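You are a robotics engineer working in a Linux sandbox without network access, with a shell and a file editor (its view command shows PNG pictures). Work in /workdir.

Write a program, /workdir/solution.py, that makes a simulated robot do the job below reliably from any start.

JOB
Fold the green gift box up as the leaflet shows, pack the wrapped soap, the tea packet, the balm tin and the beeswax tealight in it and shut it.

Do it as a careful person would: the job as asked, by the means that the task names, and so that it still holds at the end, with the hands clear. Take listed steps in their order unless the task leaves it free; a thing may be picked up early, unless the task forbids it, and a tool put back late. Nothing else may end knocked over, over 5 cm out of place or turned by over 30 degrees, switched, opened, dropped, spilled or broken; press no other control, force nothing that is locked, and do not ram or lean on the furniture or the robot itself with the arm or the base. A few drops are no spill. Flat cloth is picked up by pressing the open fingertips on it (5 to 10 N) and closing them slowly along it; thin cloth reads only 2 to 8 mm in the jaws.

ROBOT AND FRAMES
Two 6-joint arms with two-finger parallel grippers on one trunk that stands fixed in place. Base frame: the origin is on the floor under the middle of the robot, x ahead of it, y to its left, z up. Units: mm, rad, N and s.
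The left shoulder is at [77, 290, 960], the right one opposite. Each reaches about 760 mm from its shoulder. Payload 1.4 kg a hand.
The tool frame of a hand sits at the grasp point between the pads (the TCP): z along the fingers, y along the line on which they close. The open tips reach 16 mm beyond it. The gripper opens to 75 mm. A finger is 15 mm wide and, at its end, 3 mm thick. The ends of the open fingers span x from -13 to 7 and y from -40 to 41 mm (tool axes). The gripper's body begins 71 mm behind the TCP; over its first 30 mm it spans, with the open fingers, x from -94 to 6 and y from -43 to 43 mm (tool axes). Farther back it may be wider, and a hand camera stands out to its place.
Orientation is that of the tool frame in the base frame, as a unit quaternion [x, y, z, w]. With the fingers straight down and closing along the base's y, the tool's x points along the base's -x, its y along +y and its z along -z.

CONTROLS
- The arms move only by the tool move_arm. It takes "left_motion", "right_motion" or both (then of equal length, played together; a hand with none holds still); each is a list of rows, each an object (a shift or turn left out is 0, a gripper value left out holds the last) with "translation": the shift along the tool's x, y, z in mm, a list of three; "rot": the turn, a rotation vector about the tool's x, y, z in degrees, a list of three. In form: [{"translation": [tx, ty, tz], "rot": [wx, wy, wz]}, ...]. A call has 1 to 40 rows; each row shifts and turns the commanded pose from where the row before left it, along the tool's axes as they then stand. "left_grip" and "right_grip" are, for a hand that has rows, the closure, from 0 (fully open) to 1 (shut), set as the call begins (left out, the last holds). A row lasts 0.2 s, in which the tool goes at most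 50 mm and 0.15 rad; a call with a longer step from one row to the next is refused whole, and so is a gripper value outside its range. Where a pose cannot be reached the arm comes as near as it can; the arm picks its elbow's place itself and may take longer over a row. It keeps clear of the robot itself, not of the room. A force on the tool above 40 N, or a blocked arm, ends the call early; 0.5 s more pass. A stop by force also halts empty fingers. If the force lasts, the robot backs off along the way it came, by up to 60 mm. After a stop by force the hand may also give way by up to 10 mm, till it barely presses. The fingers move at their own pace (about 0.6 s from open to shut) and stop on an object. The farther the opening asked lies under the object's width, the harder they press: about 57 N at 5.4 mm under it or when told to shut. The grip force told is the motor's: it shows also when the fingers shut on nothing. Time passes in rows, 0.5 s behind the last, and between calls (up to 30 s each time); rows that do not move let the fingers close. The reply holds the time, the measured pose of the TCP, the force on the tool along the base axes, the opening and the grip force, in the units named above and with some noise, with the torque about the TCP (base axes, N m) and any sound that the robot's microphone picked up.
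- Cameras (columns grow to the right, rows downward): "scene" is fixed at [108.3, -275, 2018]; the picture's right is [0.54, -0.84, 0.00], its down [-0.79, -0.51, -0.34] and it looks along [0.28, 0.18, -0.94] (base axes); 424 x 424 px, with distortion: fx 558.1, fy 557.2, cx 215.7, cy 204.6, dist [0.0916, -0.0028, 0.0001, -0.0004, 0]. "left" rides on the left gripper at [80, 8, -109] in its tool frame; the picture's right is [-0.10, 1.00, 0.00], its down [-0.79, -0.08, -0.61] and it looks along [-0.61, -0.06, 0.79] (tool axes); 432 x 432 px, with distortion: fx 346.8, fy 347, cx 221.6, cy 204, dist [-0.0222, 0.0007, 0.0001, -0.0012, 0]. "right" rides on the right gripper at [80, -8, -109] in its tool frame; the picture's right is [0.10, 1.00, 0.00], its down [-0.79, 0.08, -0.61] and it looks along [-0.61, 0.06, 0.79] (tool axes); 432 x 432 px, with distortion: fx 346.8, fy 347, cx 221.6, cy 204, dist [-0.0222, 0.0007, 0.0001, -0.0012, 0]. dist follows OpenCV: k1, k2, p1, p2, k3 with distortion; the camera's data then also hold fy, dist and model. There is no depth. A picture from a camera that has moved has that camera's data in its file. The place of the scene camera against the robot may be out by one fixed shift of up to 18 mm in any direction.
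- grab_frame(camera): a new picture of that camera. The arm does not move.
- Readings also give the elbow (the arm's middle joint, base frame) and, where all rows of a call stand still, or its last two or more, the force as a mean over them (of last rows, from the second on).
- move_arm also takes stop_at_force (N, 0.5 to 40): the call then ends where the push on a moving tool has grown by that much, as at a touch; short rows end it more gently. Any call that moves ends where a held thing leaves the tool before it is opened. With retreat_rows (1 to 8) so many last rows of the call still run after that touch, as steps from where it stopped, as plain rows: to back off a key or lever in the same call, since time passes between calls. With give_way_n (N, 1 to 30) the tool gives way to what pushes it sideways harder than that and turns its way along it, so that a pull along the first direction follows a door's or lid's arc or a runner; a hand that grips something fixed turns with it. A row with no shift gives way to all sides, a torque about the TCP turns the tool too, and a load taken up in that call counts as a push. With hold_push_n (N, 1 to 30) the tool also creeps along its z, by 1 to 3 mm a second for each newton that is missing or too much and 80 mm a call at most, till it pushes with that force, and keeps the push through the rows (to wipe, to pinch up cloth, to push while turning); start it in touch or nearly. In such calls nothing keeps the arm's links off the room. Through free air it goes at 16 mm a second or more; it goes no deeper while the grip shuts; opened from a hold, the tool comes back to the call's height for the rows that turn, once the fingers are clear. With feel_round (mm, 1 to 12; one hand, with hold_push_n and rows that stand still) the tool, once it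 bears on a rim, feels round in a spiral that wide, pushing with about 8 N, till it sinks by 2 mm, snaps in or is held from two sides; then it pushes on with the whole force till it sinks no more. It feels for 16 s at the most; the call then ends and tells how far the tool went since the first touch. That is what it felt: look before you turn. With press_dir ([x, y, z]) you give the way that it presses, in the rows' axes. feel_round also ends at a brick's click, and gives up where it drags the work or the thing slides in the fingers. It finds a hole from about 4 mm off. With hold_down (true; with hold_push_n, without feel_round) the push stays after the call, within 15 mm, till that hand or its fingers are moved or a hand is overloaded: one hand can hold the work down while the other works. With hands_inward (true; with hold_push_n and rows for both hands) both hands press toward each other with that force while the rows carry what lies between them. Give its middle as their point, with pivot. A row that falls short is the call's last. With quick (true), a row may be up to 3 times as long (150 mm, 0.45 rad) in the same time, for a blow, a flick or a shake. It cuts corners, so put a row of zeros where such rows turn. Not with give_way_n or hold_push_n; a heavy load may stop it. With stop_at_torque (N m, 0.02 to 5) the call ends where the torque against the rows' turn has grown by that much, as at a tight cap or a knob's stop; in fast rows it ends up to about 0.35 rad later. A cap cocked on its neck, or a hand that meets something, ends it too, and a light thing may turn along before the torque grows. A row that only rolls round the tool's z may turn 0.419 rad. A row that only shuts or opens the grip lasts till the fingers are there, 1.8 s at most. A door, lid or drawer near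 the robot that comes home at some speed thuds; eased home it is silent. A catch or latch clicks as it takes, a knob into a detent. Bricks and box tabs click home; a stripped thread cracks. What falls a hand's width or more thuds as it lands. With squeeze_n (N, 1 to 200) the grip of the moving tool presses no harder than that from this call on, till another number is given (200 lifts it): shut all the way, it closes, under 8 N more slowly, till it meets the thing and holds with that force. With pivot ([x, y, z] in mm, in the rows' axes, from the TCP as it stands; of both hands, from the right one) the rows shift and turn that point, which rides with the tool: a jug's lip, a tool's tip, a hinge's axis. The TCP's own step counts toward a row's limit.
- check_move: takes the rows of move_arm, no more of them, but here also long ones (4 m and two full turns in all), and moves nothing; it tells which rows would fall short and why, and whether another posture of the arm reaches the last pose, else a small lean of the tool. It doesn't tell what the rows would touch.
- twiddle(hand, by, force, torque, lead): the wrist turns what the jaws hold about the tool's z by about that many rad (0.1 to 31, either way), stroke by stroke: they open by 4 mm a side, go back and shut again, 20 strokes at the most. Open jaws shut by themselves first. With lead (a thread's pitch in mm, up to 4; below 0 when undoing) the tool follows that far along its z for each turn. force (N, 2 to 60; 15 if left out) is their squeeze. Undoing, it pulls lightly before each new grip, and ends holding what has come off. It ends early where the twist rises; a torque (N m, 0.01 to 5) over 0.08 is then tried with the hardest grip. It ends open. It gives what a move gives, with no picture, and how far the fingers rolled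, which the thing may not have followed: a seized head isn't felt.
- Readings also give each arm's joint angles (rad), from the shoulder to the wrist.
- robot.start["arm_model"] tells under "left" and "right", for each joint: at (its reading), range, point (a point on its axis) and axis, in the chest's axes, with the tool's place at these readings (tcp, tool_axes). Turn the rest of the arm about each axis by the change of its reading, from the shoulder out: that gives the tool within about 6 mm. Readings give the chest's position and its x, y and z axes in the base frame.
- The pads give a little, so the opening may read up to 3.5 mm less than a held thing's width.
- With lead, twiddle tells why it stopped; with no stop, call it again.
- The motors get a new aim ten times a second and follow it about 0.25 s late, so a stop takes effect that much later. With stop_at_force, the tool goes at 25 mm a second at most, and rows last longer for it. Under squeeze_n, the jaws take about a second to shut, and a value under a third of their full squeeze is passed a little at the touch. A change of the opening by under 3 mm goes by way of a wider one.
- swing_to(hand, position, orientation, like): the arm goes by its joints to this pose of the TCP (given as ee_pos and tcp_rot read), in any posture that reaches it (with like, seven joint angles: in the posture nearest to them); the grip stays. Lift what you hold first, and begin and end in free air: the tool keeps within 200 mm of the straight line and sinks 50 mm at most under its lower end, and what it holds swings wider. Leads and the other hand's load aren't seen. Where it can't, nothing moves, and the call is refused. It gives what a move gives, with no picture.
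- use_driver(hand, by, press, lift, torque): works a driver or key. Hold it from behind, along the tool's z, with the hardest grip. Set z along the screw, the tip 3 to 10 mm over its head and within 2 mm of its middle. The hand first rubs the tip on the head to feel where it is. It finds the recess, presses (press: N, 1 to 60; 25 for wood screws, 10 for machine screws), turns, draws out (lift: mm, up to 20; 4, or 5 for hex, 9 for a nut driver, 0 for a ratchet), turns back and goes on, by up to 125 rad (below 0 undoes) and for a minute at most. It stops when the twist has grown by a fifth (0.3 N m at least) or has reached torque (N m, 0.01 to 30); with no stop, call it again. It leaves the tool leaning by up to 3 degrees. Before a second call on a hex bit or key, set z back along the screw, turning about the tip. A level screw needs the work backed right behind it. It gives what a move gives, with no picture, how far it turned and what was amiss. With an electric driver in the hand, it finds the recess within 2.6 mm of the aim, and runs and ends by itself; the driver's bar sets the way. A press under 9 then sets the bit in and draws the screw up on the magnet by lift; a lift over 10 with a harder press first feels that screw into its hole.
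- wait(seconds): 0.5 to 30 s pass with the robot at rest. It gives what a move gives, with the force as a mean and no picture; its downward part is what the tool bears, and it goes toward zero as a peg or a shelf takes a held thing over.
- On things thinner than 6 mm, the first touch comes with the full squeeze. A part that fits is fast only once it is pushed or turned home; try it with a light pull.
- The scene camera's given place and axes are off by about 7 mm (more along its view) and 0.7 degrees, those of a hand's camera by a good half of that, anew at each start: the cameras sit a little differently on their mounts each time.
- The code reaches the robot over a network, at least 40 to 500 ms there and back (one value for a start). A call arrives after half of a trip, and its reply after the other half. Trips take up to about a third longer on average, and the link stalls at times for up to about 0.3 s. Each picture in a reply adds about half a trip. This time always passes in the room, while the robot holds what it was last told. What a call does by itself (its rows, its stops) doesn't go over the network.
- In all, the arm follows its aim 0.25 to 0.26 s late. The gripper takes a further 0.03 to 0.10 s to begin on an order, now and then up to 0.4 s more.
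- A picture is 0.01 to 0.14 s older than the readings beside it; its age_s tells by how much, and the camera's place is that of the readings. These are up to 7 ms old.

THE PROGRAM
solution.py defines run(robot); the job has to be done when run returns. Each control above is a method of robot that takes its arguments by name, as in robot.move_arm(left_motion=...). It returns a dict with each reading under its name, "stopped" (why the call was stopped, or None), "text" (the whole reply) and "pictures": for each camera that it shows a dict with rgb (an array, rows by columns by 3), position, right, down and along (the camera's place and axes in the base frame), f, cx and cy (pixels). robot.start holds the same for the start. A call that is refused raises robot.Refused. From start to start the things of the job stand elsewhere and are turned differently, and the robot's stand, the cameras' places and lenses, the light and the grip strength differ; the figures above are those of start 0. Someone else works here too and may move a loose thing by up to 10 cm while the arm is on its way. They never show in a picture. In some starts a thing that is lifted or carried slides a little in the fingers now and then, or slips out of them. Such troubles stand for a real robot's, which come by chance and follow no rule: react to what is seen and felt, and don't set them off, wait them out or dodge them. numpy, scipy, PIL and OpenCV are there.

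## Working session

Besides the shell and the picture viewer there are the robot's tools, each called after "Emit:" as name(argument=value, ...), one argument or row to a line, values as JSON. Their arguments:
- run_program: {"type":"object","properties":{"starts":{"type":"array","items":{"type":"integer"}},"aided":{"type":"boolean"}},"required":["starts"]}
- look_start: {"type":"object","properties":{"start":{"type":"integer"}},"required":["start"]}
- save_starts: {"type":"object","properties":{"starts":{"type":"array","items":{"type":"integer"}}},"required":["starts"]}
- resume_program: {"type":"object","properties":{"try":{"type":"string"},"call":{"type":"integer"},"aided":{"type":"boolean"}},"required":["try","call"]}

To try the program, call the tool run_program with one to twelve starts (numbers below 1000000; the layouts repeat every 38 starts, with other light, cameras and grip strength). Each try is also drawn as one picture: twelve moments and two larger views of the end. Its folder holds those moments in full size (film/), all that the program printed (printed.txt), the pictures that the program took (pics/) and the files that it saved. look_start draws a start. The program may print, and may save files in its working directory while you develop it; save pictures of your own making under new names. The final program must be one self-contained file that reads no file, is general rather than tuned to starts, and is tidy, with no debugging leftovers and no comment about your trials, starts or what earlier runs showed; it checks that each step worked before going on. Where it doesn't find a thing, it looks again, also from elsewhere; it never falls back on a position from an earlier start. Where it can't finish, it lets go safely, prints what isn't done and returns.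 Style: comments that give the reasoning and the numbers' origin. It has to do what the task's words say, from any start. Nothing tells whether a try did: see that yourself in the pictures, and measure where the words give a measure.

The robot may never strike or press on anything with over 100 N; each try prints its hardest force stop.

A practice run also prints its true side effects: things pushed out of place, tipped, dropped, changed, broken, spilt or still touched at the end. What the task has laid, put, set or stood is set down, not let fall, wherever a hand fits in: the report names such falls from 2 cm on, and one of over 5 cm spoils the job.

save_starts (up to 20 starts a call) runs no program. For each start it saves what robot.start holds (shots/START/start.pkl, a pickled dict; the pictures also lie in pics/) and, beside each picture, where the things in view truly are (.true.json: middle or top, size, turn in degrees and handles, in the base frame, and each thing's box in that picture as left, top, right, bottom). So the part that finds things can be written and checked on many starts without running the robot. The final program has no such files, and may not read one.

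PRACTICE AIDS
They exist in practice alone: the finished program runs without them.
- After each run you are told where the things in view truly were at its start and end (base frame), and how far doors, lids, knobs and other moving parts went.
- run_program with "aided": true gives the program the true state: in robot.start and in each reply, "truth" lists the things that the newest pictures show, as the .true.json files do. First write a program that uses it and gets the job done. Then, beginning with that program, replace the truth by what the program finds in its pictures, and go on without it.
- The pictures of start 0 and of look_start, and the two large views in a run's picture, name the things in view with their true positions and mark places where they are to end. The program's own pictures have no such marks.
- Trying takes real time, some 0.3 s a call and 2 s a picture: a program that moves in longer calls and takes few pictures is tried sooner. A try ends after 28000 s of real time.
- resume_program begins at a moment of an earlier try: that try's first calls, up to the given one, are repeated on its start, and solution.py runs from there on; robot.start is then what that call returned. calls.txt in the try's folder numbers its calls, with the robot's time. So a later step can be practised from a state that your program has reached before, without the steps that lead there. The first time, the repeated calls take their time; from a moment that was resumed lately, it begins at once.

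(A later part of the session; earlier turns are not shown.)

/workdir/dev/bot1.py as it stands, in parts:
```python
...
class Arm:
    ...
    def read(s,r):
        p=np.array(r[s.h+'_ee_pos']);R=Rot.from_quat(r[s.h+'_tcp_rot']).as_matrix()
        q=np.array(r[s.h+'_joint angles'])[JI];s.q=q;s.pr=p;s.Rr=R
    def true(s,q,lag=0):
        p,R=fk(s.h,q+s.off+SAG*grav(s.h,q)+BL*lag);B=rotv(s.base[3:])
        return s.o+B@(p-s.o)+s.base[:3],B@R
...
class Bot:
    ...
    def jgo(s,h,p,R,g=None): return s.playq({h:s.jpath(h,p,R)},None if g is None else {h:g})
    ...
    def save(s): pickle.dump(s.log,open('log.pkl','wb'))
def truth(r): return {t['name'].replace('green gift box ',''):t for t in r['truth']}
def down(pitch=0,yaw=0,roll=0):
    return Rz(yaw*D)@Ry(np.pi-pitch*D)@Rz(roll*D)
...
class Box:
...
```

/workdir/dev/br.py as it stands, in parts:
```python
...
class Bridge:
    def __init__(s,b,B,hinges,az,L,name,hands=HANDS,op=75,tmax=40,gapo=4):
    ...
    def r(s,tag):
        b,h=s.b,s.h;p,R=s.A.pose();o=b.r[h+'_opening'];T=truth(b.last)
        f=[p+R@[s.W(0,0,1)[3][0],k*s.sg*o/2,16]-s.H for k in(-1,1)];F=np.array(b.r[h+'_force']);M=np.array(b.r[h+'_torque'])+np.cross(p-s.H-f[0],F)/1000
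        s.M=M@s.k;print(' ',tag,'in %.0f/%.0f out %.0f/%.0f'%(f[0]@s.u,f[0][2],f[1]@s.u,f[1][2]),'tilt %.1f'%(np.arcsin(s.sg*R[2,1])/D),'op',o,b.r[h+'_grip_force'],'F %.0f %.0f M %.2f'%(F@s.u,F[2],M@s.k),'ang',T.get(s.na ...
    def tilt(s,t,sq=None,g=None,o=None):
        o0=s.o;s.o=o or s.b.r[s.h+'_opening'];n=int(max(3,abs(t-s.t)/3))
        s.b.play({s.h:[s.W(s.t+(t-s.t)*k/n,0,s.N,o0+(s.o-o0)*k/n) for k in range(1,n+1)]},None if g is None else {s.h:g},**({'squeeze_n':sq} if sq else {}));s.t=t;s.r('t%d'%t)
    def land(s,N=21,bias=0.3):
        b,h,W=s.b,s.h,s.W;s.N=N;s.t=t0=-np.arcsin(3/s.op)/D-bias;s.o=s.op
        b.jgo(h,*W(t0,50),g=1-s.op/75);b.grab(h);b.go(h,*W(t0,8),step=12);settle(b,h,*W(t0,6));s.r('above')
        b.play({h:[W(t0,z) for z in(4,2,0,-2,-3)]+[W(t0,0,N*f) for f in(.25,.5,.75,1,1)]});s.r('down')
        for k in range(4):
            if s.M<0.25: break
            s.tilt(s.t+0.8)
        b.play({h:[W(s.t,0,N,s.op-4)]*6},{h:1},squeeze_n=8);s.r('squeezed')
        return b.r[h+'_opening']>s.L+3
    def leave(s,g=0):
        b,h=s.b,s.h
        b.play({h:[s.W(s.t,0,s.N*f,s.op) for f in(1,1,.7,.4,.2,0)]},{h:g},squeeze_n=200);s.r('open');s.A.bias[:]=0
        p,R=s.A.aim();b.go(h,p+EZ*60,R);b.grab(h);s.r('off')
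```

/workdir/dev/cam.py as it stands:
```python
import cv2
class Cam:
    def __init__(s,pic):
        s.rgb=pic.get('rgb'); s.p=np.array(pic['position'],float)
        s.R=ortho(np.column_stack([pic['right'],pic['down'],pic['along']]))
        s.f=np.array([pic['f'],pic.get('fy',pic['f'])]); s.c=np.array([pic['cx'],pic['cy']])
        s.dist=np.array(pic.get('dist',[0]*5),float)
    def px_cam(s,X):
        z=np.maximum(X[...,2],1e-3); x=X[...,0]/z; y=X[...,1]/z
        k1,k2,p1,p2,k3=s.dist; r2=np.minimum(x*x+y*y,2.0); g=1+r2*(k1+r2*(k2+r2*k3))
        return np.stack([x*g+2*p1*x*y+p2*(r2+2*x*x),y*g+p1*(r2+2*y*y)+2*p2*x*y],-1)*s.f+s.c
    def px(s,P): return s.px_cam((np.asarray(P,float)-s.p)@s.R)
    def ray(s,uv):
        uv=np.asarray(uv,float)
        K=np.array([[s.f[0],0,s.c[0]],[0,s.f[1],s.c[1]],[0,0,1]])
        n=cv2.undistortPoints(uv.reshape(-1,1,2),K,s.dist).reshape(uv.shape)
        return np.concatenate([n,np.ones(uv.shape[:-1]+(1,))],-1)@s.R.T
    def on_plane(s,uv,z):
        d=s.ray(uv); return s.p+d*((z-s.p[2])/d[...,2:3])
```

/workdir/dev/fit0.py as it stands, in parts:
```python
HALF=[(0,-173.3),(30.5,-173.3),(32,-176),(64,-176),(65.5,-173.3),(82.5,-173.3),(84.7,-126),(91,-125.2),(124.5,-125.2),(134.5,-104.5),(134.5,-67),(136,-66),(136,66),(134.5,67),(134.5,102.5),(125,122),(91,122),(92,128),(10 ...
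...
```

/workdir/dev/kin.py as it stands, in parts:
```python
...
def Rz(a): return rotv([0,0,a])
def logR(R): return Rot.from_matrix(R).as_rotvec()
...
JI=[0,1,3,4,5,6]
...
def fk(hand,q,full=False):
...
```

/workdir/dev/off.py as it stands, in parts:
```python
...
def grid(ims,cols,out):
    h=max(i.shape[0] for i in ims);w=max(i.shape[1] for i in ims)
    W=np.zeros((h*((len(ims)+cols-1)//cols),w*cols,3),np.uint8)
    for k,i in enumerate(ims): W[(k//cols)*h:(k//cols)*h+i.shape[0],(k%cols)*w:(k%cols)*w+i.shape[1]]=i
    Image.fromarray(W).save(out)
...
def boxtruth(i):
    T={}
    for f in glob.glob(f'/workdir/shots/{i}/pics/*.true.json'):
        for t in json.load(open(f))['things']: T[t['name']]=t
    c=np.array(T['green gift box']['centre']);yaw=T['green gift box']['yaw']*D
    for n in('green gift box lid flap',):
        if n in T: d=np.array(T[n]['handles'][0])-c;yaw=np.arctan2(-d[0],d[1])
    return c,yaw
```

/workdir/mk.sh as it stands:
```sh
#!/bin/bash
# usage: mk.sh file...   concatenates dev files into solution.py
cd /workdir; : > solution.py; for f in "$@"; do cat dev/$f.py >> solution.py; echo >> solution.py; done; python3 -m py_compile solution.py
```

```bash
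cd /workdir; python3 - <<'E'
s=open('dev/br.py').read()
s=s.replace("            if s.M<0.25: break\n            s.tilt(s.t+0.8)","            if s.M<0.6: break\n            s.tilt(s.t+0.5)")
s=s.replace("squeeze_n=8);s.r('squeezed')","squeeze_n=12);s.r('squeezed');s.t0=s.t")
open('dev/br.py','w').write(s)
E
cat > dev/e17.py <<'E'
def run(robot):
    b=Bot(robot,19);B=Box([396,-121],9.1)
    def upd():
        T=truth(b.last).get('green gift box')
        if T: B.__init__(T['centre'],T['yaw']);print(T['centre'],T['yaw'])
    b.jgo('left',[300,330,950],down(10,0))
    for hs,az,name,h in(([[86.4,y] for y in(-40,0,40)],0,'right side','right'),([[-86.4,y] for y in(-40,0,40)],180,'left side','left')):
        if h=='left': b.jgo('right',[300,-400,950],down(10,-20))
        s=Bridge(b,B,hs,az,49.6,name,[h])
        if s.land(N=24):
            for t,sq in((9,15),(16,15),(30,12),(36,8),(38,8)):
                s.tilt(s.t,sq,1);s.tilt(t)
                if b.r[h+'_opening']<45: s.tilt(t,20);break
                s.tilt(s.t,g=0,o=75);s.tilt(s.t0);s.tilt(s.t,10,1,o=68)
        s.leave();upd()
    b.save()
E
./mk.sh kin cam cal0 col bot1 br e17; python3 /tmp/fake.py 19 | grep -E "WARN|REACH|hold|Error|side|lid"
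```

```text
right side right margin 0.38 1 0
left side left margin 0.41 -1 25
```

Emit:
run_program(
  starts=[19],
  aided=true,
)

```text
start 19: the program ran to its end; ended at 102 s after 57 calls; force stops 0; side effects: none; picture: runs/026_start19/film.png
truly, at the start (base frame, mm): green gift box middle [396.0, -121.0, 731.0], turned 9.0 degrees; wrapped soap middle [287.0, 224.0, 739.0], turned -91.0 degrees; green gift box inside top [395.0, -120.0, 733.0], turned 9.0 degrees; tea packet middle [340.0, 333.0, 739.0], turned -2.0 degrees; balm tin middle [415.0, 407.0, 739.0], turned -110.0 degrees; beeswax tealight middle [462.0, 180.0, 738.0], turned -125.0 degrees; green gift box left back ear middle [272.0, -47.0, 731.0], turned to 0.0 degrees (shut 90.0, open 0.0); green gift box left lid wing middle [268.0, 46.0, 731.0], turned to 0.0 degrees (shut 90.0, open 0.0); green gift box lid flap middle [354.0, 142.0, 731.0], turned to 0.0 degrees (shut 90.0, open 0.0); green gift box back wall middle [381.0, -29.0, 731.0], turned to -0.0 degrees (shut 90.0, open 0.0); green gift box lid middle [367.0, 59.0, 731.0], turned to -0.0 degrees (shut 90.0, open 0.0); green gift box left side middle [286.0, -139.0, 731.0], turned to 0.0 degrees (shut 90.0, open 0.0); green gift box right lid wing middle [466.0, 77.0, 731.0], turned to 0.0 degrees (shut 90.0, open 0.0); green gift box left front ear middle [301.0, -232.0, 731.0], turned to -0.0 degrees (shut 90.0, open 0.0); green gift box right back ear middle [491.0, -12.0, 731.0], turned to 0.0 degrees (shut 90.0, open 0.0); mould tube middle [302.0, 520.0, 772.0], turned -90.0 degrees
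truly, at the end (base frame, mm): green gift box middle [379.0, -122.0, 731.0], turned 6.0 degrees; wrapped soap middle [287.0, 224.0, 739.0], turned -91.0 degrees; green gift box inside top [379.0, -121.0, 733.0], turned 6.0 degrees; tea packet middle [340.0, 333.0, 739.0], turned -2.0 degrees; balm tin middle [415.0, 407.0, 739.0], turned -110.0 degrees; green gift box left side middle [273.0, -133.0, 746.0], turned to 34.9 degrees (shut 90.0, open 0.0); green gift box left back ear middle [264.0, -40.0, 746.0], turned to 0.6 degrees (shut 90.0, open 0.0); green gift box back wall middle [370.0, -29.0, 732.0], turned to 0.2 degrees (shut 90.0, open 0.0); green gift box left front ear middle [283.0, -227.0, 746.0], turned to -0.0 degrees (shut 90.0, open 0.0); green gift box left lid wing middle [261.0, 52.0, 732.0], turned to 0.0 degrees (shut 90.0, open 0.0); green gift box front wall middle [389.0, -216.0, 732.0], turned to 0.3 degrees (shut 90.0, open 0.0); green gift box lid middle [361.0, 59.0, 732.0], turned to -0.3 degrees (shut 90.0, open 0.0); green gift box wall top middle [391.0, -243.0, 732.0], turned to -0.0 degrees (shut 90.0, open 0.0); green gift box right back ear middle [480.0, -19.0, 738.0], turned to 0.0 degrees (shut 90.0, open 0.0); green gift box inner wall middle [394.0, -271.0, 732.0], turned to -0.0 degrees (shut 90.0, open 0.0); green gift box right lid wing middle [461.0, 72.0, 732.0], turned to 0.1 degrees (shut 90.0, open 0.0)
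truly, parts that move: green gift box left back ear turns from 90 (shut) to 0 (open) degrees: 0 at the start, 0 to 0.6 on the way, 0.6 at the end; green gift box left lid wing turns from 90 (shut) to 0 (open) degrees: 0 at the start, 0 to 0 on the way, 0 at the end; green gift box lid flap turns from 90 (shut) to 0 (open) degrees: 0 at the start, 0 to 0 on the way, -0 at the end; green gift box back wall turns from 90 (shut) to 0 (open) degrees: -0 at the start, -0 to 0.3 on the way, 0.2 at the end; green gift box lid turns from 90 (shut) to 0 (open) degrees: -0 at the start, -0.3 to -0 on the way, -0.3 at the end; green gift box left side turns from 90 (shut) to 0 (open) degrees: 0 at the start, 0 to 68.5 on the way, 34.9 at the end; green gift box right lid wing turns from 90 (shut) to 0 (open) degrees: 0 at the start, 0 to 0.1 on the way, 0.1 at the end; green gift box left front ear turns from 90 (shut) to 0 (open) degrees: -0 at the start, -0 to -0 on the way, -0 at the end
2 out 66/3 tilt 0.6 op 74.7 0.1 F -5 25 M 0.34 ang 8.7
  t-2 in -9/2 out 49/1 tilt -0.2 op 58.4 14.8 F 2 22 M 0.10 ang 8.7
  t-2 in -10/2 out 48/2 tilt 0.6 op 57.8 13.4 F 3 23 M 0.08 ang 9.8
STOPPED stopped in row 10 (right hand): the arm was blocked; the commanded pose is now the measured one
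  t30 in -5/4 out 32/28 tilt 32.7 op 44.2 2.8 F 2 4 M -0.27 ang 36.5
STOPPED stopped in row 3 (right hand): the arm was blocked (hand on something outside); the commanded pose is now the measured one
  t30 in -8/2 out 3/9 tilt 30.5 op 12.6 0.0 F 1 -1 M 0.07 ang 14.6
  open in -21/3 out 44/40 tilt 29.9 op 74.9 0.0 F 0 -2 M -0.02 ang 14.6
  off in -20/64 out 45/102 tilt 30.5 op 74.9 0.0 F -0 -3 M 0.03 ang 14.6
[380.0, -122.0, 732.0] 6.0
left side left margin 0.40 -1 25
  above in -20/5 out 55/3 tilt -1.6 op 74.9 0.0 F -1 -0 M 0.03 ang 0.1
  down in -19/1 out 55/-1 tilt -1.9 op 74.9 0.0 F -3 21 M 0.75 ang 0.1
  t-2 in -19/2 out 56/0 tilt -1.5 op 74.9 0.1 F 2 24 M -0.34 ang 0.1
  squeezed in -17/-3 out 51/-4 tilt -1.1 op 68.1 13.1 F 2 27 M -0.39 ang 0.4
  t-2 in -17/-3 out 51/-4 tilt -0.9 op 68.1 13.1 F 3 28 M -0.34 ang 0.5
  t9 in -19/-2 out 48/9 tilt 9.1 op 67.6 9.0 F 3 28 M -0.54 ang 15.3
  t9 in -19/2 out 53/15 tilt 10.0 op 74.1 0.0 F -2 24 M -0.19 ang 0.5
  t-2 in -19/0 out 56/-0 tilt -0.7 op 74.5 0.2 F -1 24 M -0.07 ang 0.5
  t-2 in -18/-3 out 51/-4 tilt -1.0 op 68.4 13.6 F 3 27 M -0.31 ang 1.2
  t-2 in -17/-4 out 52/-5 tilt -0.8 op 68.4 12.9 F 4 28 M -0.33 ang 1.3
  t16 in -17/-1 out 45/19 tilt 17.5 op 65.2 9.7 F 1 27 M -0.41 ang 28.0
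  t16 in -18/2 out 52/25 tilt 17.7 op 74.4 0.0 F -2 24 M -0.14 ang 8.0
  t-2 in -18/1 out 57/0 tilt -0.5 op 74.9 0.0 F -2 24 M -0.09 ang 8.0
  t-2 in -14/-3 out 51/-4 tilt -0.8 op 65.1 15.2 F 3 28 M -0.28 ang 9.1
  t-2 in -14/-4 out 51/-4 tilt -0.2 op 65.0 10.7 F 3 28 M -0.33 ang 9.6
  t30 in -12/4 out 32/33 tilt 33.1 op 52.7 5.5 F 2 25 M -0.32 ang 53.0
  t30 in -9/4 out 52/46 tilt 34.6 op 73.6 0.1 F -2 23 M -0.05 ang 24.9
  t-2 in -6/1 out 69/4 tilt 2.1 op 74.4 0.1 F 0 25 M -0.17 ang 24.9
  t-2 in -4/-3 out 48/-2 tilt 0.9 op 51.5 1.2 F 2 27 M -0.31 ang 25.0
  t-2 in -4/-2 out 47/0 tilt 2.4 op 50.9 11.1 F 4 30 M -0.26 ang 26.9
  t36 in -2/2 out 30/30 tilt 40.8 op 42.3 8.4 F 4 24 M -0.33 ang 67.6
  t36 in -1/3 out 30/30 tilt 41.4 op 41.2 16.1 F 6 26 M -0.45 ang 68.4
  open in -2/5 out 53/55 tilt 42.3 op 74.5 0.1 F -1 1 M -0.00 ang 34.9
  off in -17/61 out 41/109 tilt 38.9 op 75.0 0.1 F -1 -1 M 0.00 ang 34.9
[379.0, -122.0, 731.0] 6.0
```

```bash
cd /workdir; head -22 runs/026_start19/printed.txt; python3 - <<'E'
import pickle
L=pickle.load(open('runs/026_start19/log.pkl','rb'))
for i,l in enumerate(L):
    if l['r'].get('stopped'): print(i,l['r']['text'][:900])
E
```

```text
right side right margin 0.38 1 0
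  above in -23/8 out 52/4 tilt -2.9 op 75.1 0.1 F -8 0 M 0.19 ang 0.0
  down in -20/2 out 54/-0 tilt -2.1 op 74.4 0.1 F -7 20 M 1.66 ang 0.0
  t-2 in -21/1 out 54/-1 tilt -1.6 op 74.8 0.0 F 3 23 M 0.07 ang 0.0
  squeezed in -20/2 out 49/-0 tilt -1.7 op 69.2 13.2 F 1 23 M 0.10 ang 0.1
  t-2 in -20/2 out 49/0 tilt -1.6 op 69.2 12.6 F 3 23 M -0.01 ang 0.4
  t9 in -21/2 out 46/14 tilt 9.8 op 68.1 14.6 F 1 21 M -0.17 ang 17.1
  t9 in -21/2 out 53/13 tilt 8.8 op 74.9 0.0 F -6 26 M 0.34 ang 2.1
  t-2 in -21/1 out 55/-1 tilt -1.8 op 75.2 0.0 F -6 26 M 0.36 ang 2.1
  t-2 in -19/2 out 50/1 tilt -0.9 op 69.5 12.2 F 2 22 M 0.04 ang 2.7
  t-2 in -20/1 out 50/-1 tilt -1.6 op 69.5 11.7 F -6 25 M 0.41 ang 1.9
  t16 in -14/3 out 43/21 tilt 17.5 op 59.2 5.3 F 1 20 M -0.06 ang 25.5
  t16 in -13/2 out 58/25 tilt 17.6 op 74.5 0.1 F -5 25 M 0.36 ang 8.7
  t-2 in -9/2 out 66/3 tilt 0.6 op 74.7 0.1 F -5 25 M 0.34 ang 8.7
  t-2 in -9/2 out 49/1 tilt -0.2 op 58.4 14.8 F 2 22 M 0.10 ang 8.7
  t-2 in -10/2 out 48/2 tilt 0.6 op 57.8 13.4 F 3 23 M 0.08 ang 9.8
STOPPED stopped in row 10 (right hand): the arm was blocked; the commanded pose is now the measured one
  t30 in -5/4 out 32/28 tilt 32.7 op 44.2 2.8 F 2 4 M -0.27 ang 36.5
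STOPPED stopped in row 3 (right hand): the arm was blocked (hand on something outside); the commanded pose is now the measured one
  t30 in -8/2 out 3/9 tilt 30.5 op 12.6 0.0 F 1 -1 M 0.07 ang 14.6
  open in -21/3 out 44/40 tilt 29.9 op 74.9 0.0 F 0 -2 M -0.02 ang 14.6
  off in -20/64 out 45/102 tilt 30.5 op 74.9 0.0 F -0 -3 M 0.03 ang 14.6
21 t: 39.4
left_ee_pos: [300.8, 326.3, 942.4]
left_tcp_rot: [-0.003, 0.999, -0.019, 0.048]
left_force: [0.7, 0.0, 1.0]
left_torque: [0.05, 0.03, 0.03]
left_opening: 74.9
left_grip_force: 0.0
left_joint angles: [-0.122, -0.021, 0.0, 1.983, 1.089, 1.522, -0.113]
left_elbow: [73.1, 302.5, 1221.8]
right_ee_pos: [491.9, -147.6, 745.2]
right_tcp_rot: [0.605, 0.759, 0.167, 0.175]
right_force: [1.9, 1.2, 4.0]
right_torque: [0.02, 0.26, 0.04]
right_opening: 44.2
right_grip_force: 2.8
right_joint angles: [0.274, 0.703, 0.0, 2.028, -0.072, 1.658, 1.599]
right_elbow: [243.8, -247.8, 1160.2]
right joints allow a turn about the tool's z of: [0.349, -3.84]
chest position: [-0.0, 0.2, 960.0]
chest axes: [[1.0, -0.0001, 0.0002], [0.0001, 1.0, 0.0], [-0.0002, 0.0, 1.0]]
stops so far: 1
stopped in row 10 (right hand): the arm was blocked; the commanded pose is now the measured one
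22 t: 41.3
left_ee_pos: [300.8, 326.3, 942.4]
left_tcp_rot: [-0.003, 0.999, -0.019, 0.048]
left_force: [0.9, -0.1, -0.1]
left_torque: [-0.04, 0.03, 0.01]
left_opening: 74.9
left_grip_force: 0.1
left_joint angles: [-0.122, -0.021, 0.0, 1.983, 1.089, 1.522, -0.113]
left_elbow: [73.1, 302.5, 1221.8]
right_ee_pos: [477.6, -151.3, 737.0]
right_tcp_rot: [0.604, 0.765, 0.151, 0.166]
right_force: [0.8, -0.9, -1.2]
right_torque: [0.03, -0.07, -0.01]
right_opening: 12.6
right_grip_force: 0.0
right_joint angles: [0.276, 0.702, 0.0, 2.061, -0.065, 1.66, 1.593]
right_elbow: [241.7, -248.9, 1161.0]
right joints allow a turn about the tool's z of: [0.349, -3.84]
chest position: [0.2, 0.2, 960.0]
chest axes: [[1.0, 0.0, 0.0], [0.0, 1.0, 0.0], [0.0, 0.0, 1.0]]
stops so far: 2
stopped in row 3 (right hand): the arm was blocked (hand on something outside); the commanded pose is now the measured one
```

View /workdir/runs/026_start19/film.png

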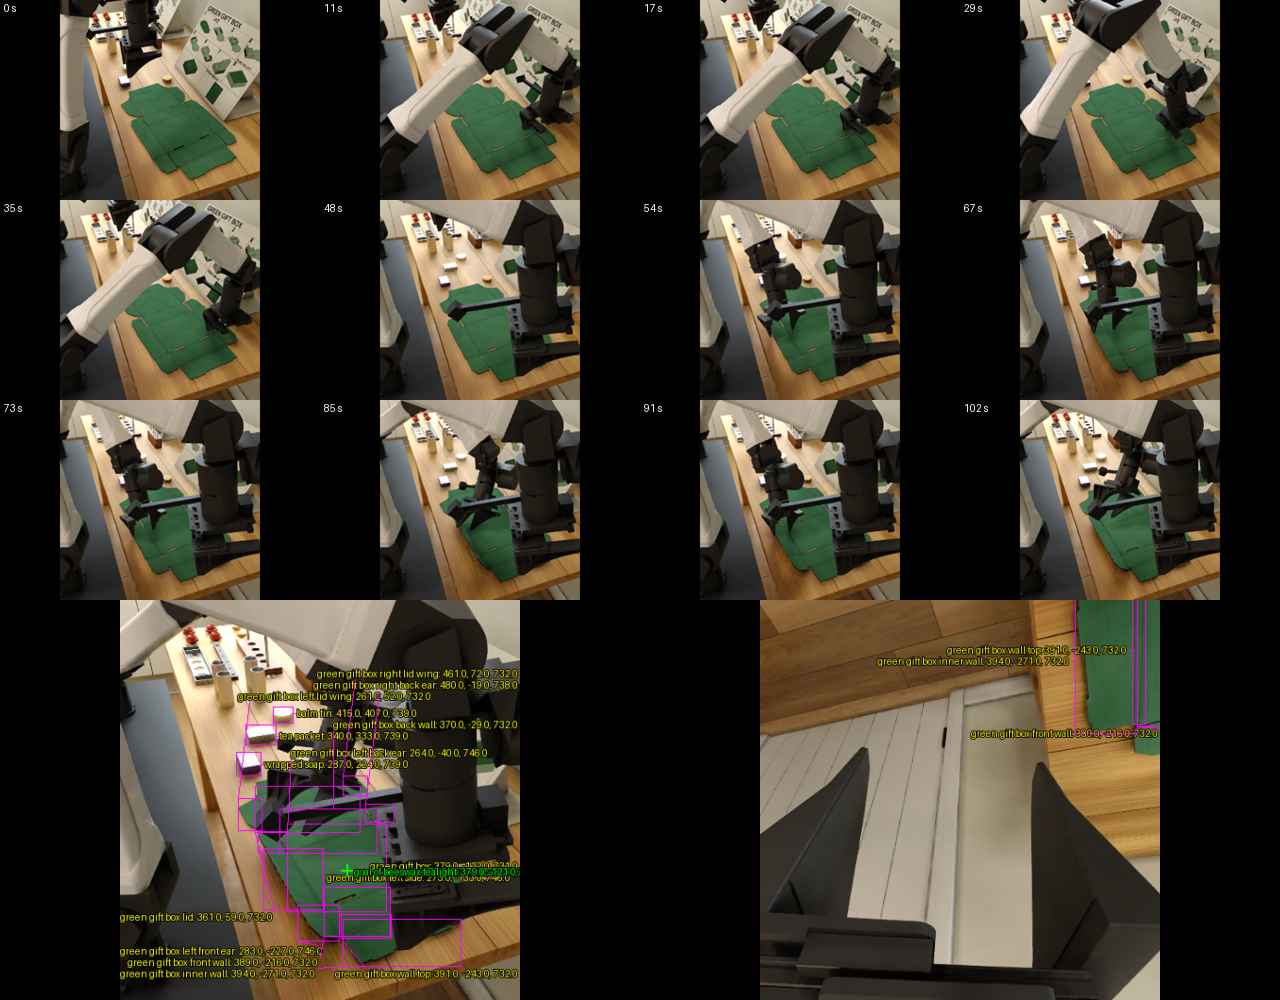

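```bash
cd /workdir; cat > /tmp/lay.py <<'E'
exec(open('/workdir/dev/off.py').read());exec(open('/workdir/dev/fit0.py').read())
poly=np.array(HALF+[(-x,y) for x,y in HALF[-2:0:-1]],np.float32)
ims=[]
for i in range(38):
    T={}
    for f in glob.glob(f'/workdir/shots/{i}/pics/*.true.json'):
        for t in json.load(open(f))['things']: T[t['name']]=t
    c,yaw=boxtruth(i)
    im=np.full((200,330,3),255,np.uint8)
    px=lambda p:np.int32(np.stack([165-np.asarray(p)[...,1]/4,200-np.asarray(p)[...,0]/4],-1))
    W=poly@Rz(yaw)[:2,:2].T+c[:2]
    cv2.fillPoly(im,[px(W)],(60,160,80));cv2.circle(im,tuple(px(c[:2])),3,(0,0,0),-1)
    for n,t in T.items():
        if n.startswith('green'): continue
        col={'wrapped soap':(150,0,200),'tea packet':(100,100,100),'balm tin':(255,120,0),'beeswax tealight':(220,200,0)}.get(n,(255,0,0))
        cv2.circle(im,tuple(px(np.array(t['centre'][:2]))),7 if col!=(255,0,0) else 3,col,-1)
    for s in(1,-1): cv2.circle(im,tuple(px([60,300*s])),490//4,(180,180,255),1)
    cv2.putText(im,'%d (%d,%d) %d'%(i,c[0],c[1],yaw/D),(5,195),0,0.5,(0,0,0));cv2.rectangle(im,(0,0),(329,199),(0,0,0))
    ims.append(im)
grid(ims,5,'/tmp/lay.png')
E
python3 /tmp/lay.py
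```

```text
(no output)
```

View /tmp/lay.png

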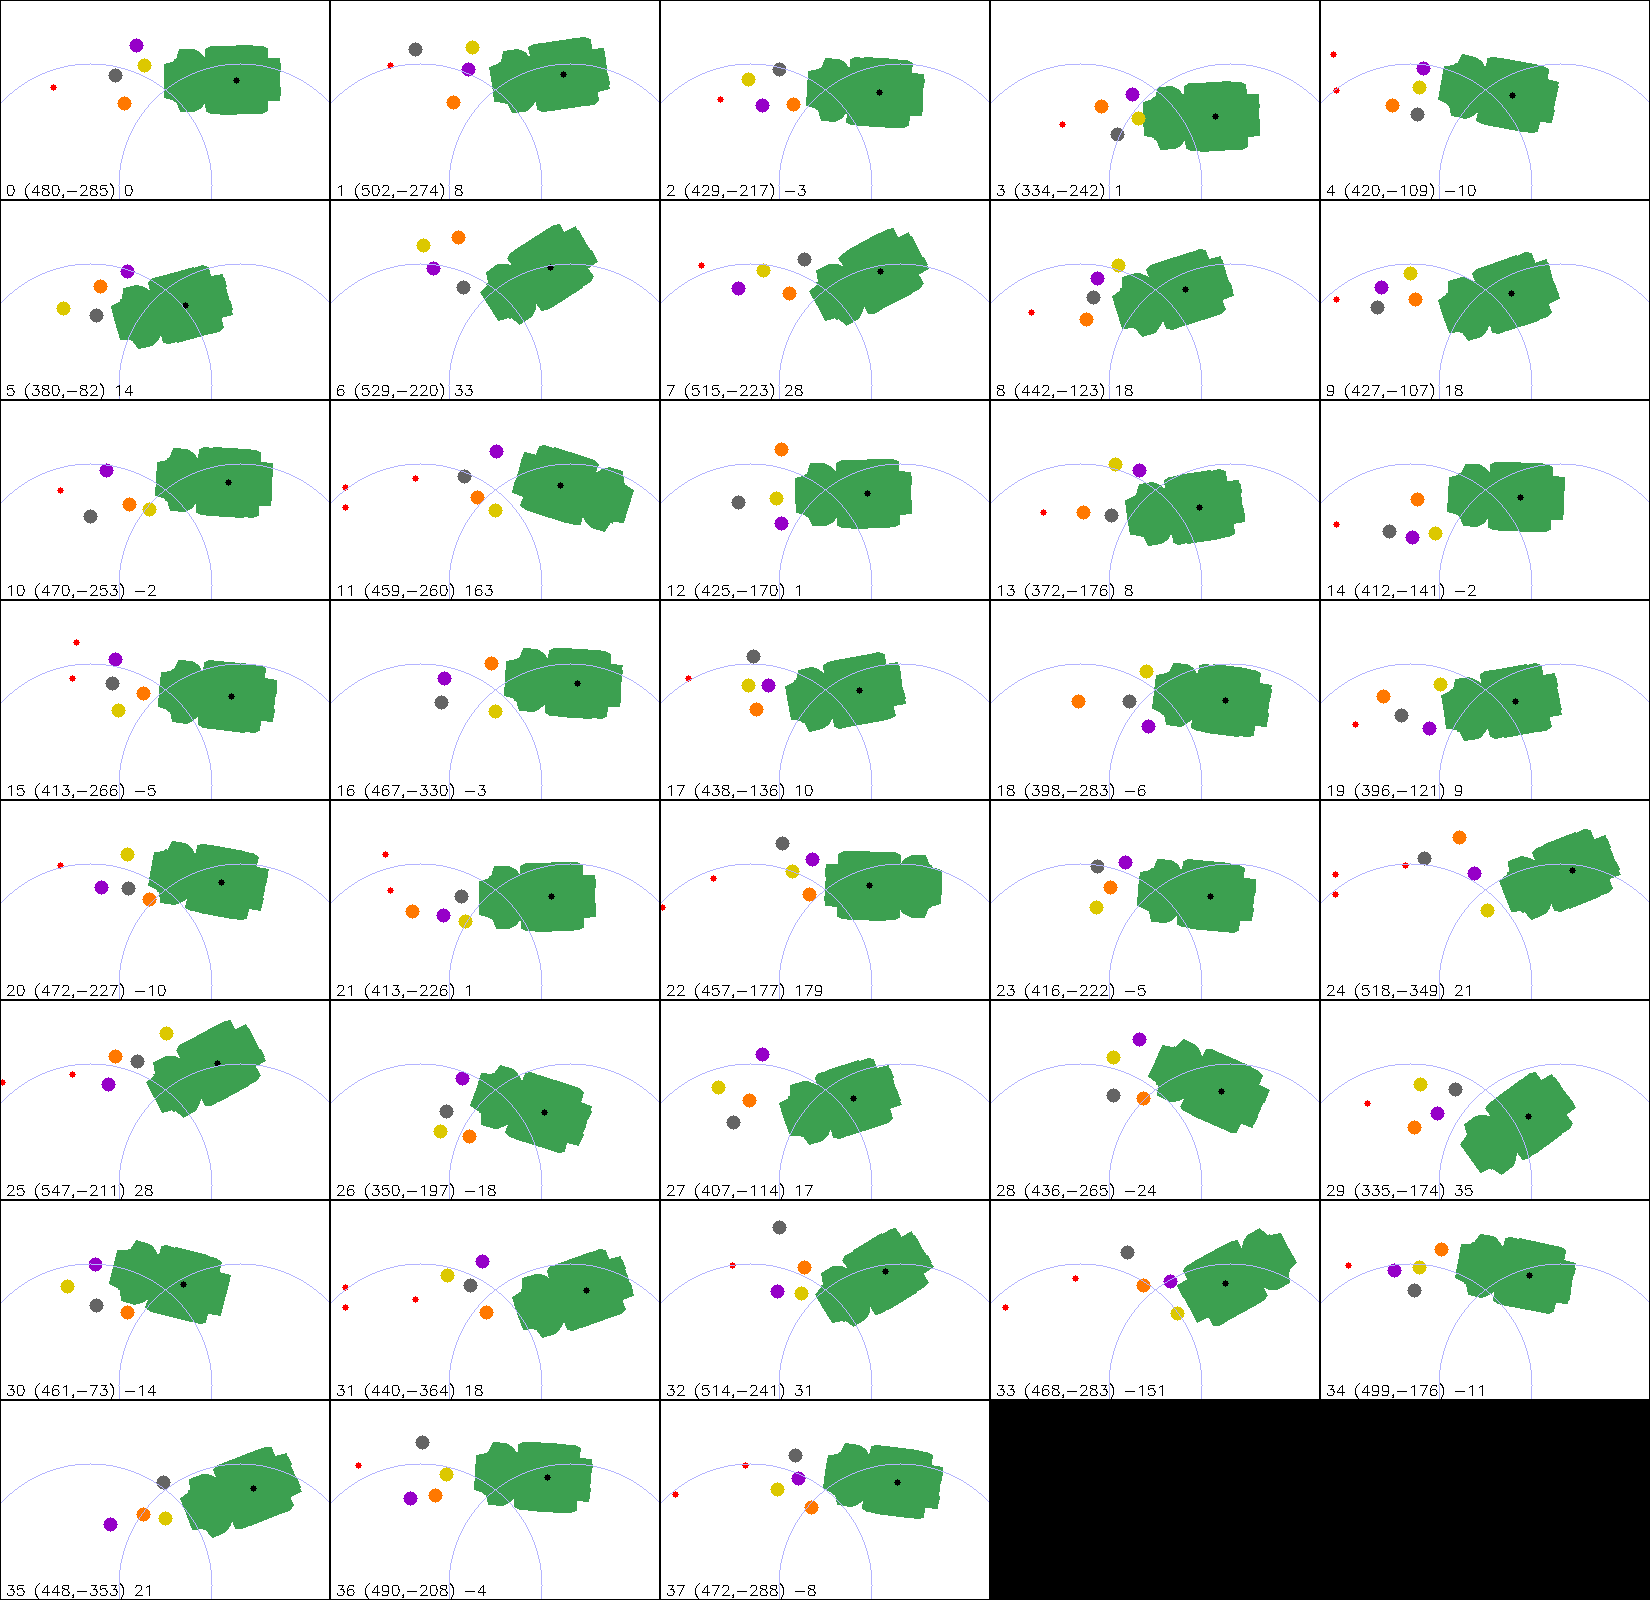

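```bash
cd /workdir; cat > /tmp/blk.py <<'E'
exec(open('/workdir/dev/off.py').read())
rows=[]
for f in sorted(glob.glob('runs/0[12]*/log.pkl')):
    L=pickle.load(open(f,'rb'))
    for i,l in enumerate(L):
        r=l['r']
        if 'left_ee_pos' not in r or 'qc' not in l: continue
        for h in('left','right'):
            q=np.array(r[h+'_joint angles'])[JI];p,R=fk(h,q);pc,Rc=fk(h,l['qc'][h])
            rows.append((np.linalg.norm(p-pc),np.linalg.norm(logR(R.T@Rc)),np.abs(q-l['qc'][h]).max(),f[5:8],i,h,(r['stopped'] or '')[:70]))
for k in(0,1):
    for r in sorted(rows,key=lambda r:-r[k])[:200:14]: print('%.0f %.2f %.2f'%r[:3],r[3:])
    print()
E
python3 /tmp/blk.py; cat runs/026_start19/calls.txt | sed -n 20,24p | cut -c1-300
```

```text
138 0.44 0.26 ('026', 21, 'right', 'stopped in row 10 (right hand): the arm was blocked; the commanded pos')
105 0.27 0.13 ('014', 12, 'left', '')
105 0.26 0.13 ('014', 22, 'left', '')
99 0.27 0.14 ('026', 37, 'left', '')
94 0.24 0.19 ('020', 76, 'left', '')
94 0.24 0.19 ('020', 43, 'left', '')
93 0.24 0.19 ('020', 72, 'left', '')
93 0.24 0.19 ('020', 38, 'left', '')
91 0.23 0.19 ('020', 25, 'left', '')
84 0.21 0.11 ('013', 44, 'left', '')
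84 0.20 0.11 ('013', 6, 'left', '')
83 0.20 0.11 ('013', 5, 'left', '')
80 0.22 0.10 ('012', 18, 'right', '')
78 0.19 0.11 ('011', 25, 'left', '')
78 0.18 0.11 ('011', 17, 'left', '')

138 0.44 0.26 ('026', 21, 'right', 'stopped in row 10 (right hand): the arm was blocked; the commanded pos')
102 0.30 0.13 ('025', 24, 'left', '')
105 0.27 0.13 ('014', 12, 'left', '')
105 0.26 0.13 ('014', 6, 'left', '')
94 0.24 0.19 ('020', 62, 'left', '')
94 0.24 0.19 ('020', 50, 'left', '')
93 0.24 0.19 ('020', 87, 'left', '')
93 0.24 0.19 ('020', 72, 'left', '')
86 0.23 0.11 ('026', 43, 'left', '')
80 0.21 0.10 ('012', 13, 'right', '')
63 0.21 0.15 ('014', 10, 'right', '')
84 0.21 0.11 ('013', 35, 'left', '')
83 0.20 0.11 ('013', 15, 'left', '')
70 0.19 0.09 ('022', 110, 'left', '')
79 0.19 0.11 ('011', 36, 'left', '')

20 34.7 s move_arm
21 36.0 s move_arm
22 39.4 s move_arm
23 41.3 s move_arm
24 43.3 s move_arm
```

```bash
cd /workdir; cat >> /tmp/blk.py <<'E'
print([('%.0f %.2f'%r[:2],r[3:6]) for r in sorted(rows,key=lambda r:-r[0])[:8]])
print([('%.0f %.2f'%r[:2],r[3:6]) for r in sorted(rows,key=lambda r:-r[1])[:8]])
E
python3 /tmp/blk.py | tail -2
```

```text
[('138 0.44', ('026', 21, 'right')), ('123 0.39', ('026', 22, 'right')), ('110 0.33', ('026', 35, 'left')), ('110 0.32', ('026', 36, 'left')), ('110 0.33', ('026', 40, 'left')), ('109 0.33', ('026', 33, 'left')), ('109 0.32', ('026', 46, 'left')), ('109 0.32', ('026', 45, 'left'))]
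[('138 0.44', ('026', 21, 'right')), ('123 0.39', ('026', 22, 'right')), ('109 0.33', ('026', 33, 'left')), ('110 0.33', ('026', 35, 'left')), ('110 0.33', ('026', 40, 'left')), ('110 0.32', ('026', 36, 'left')), ('104 0.32', ('026', 34, 'left')), ('109 0.32', ('026', 41, 'left'))]
```

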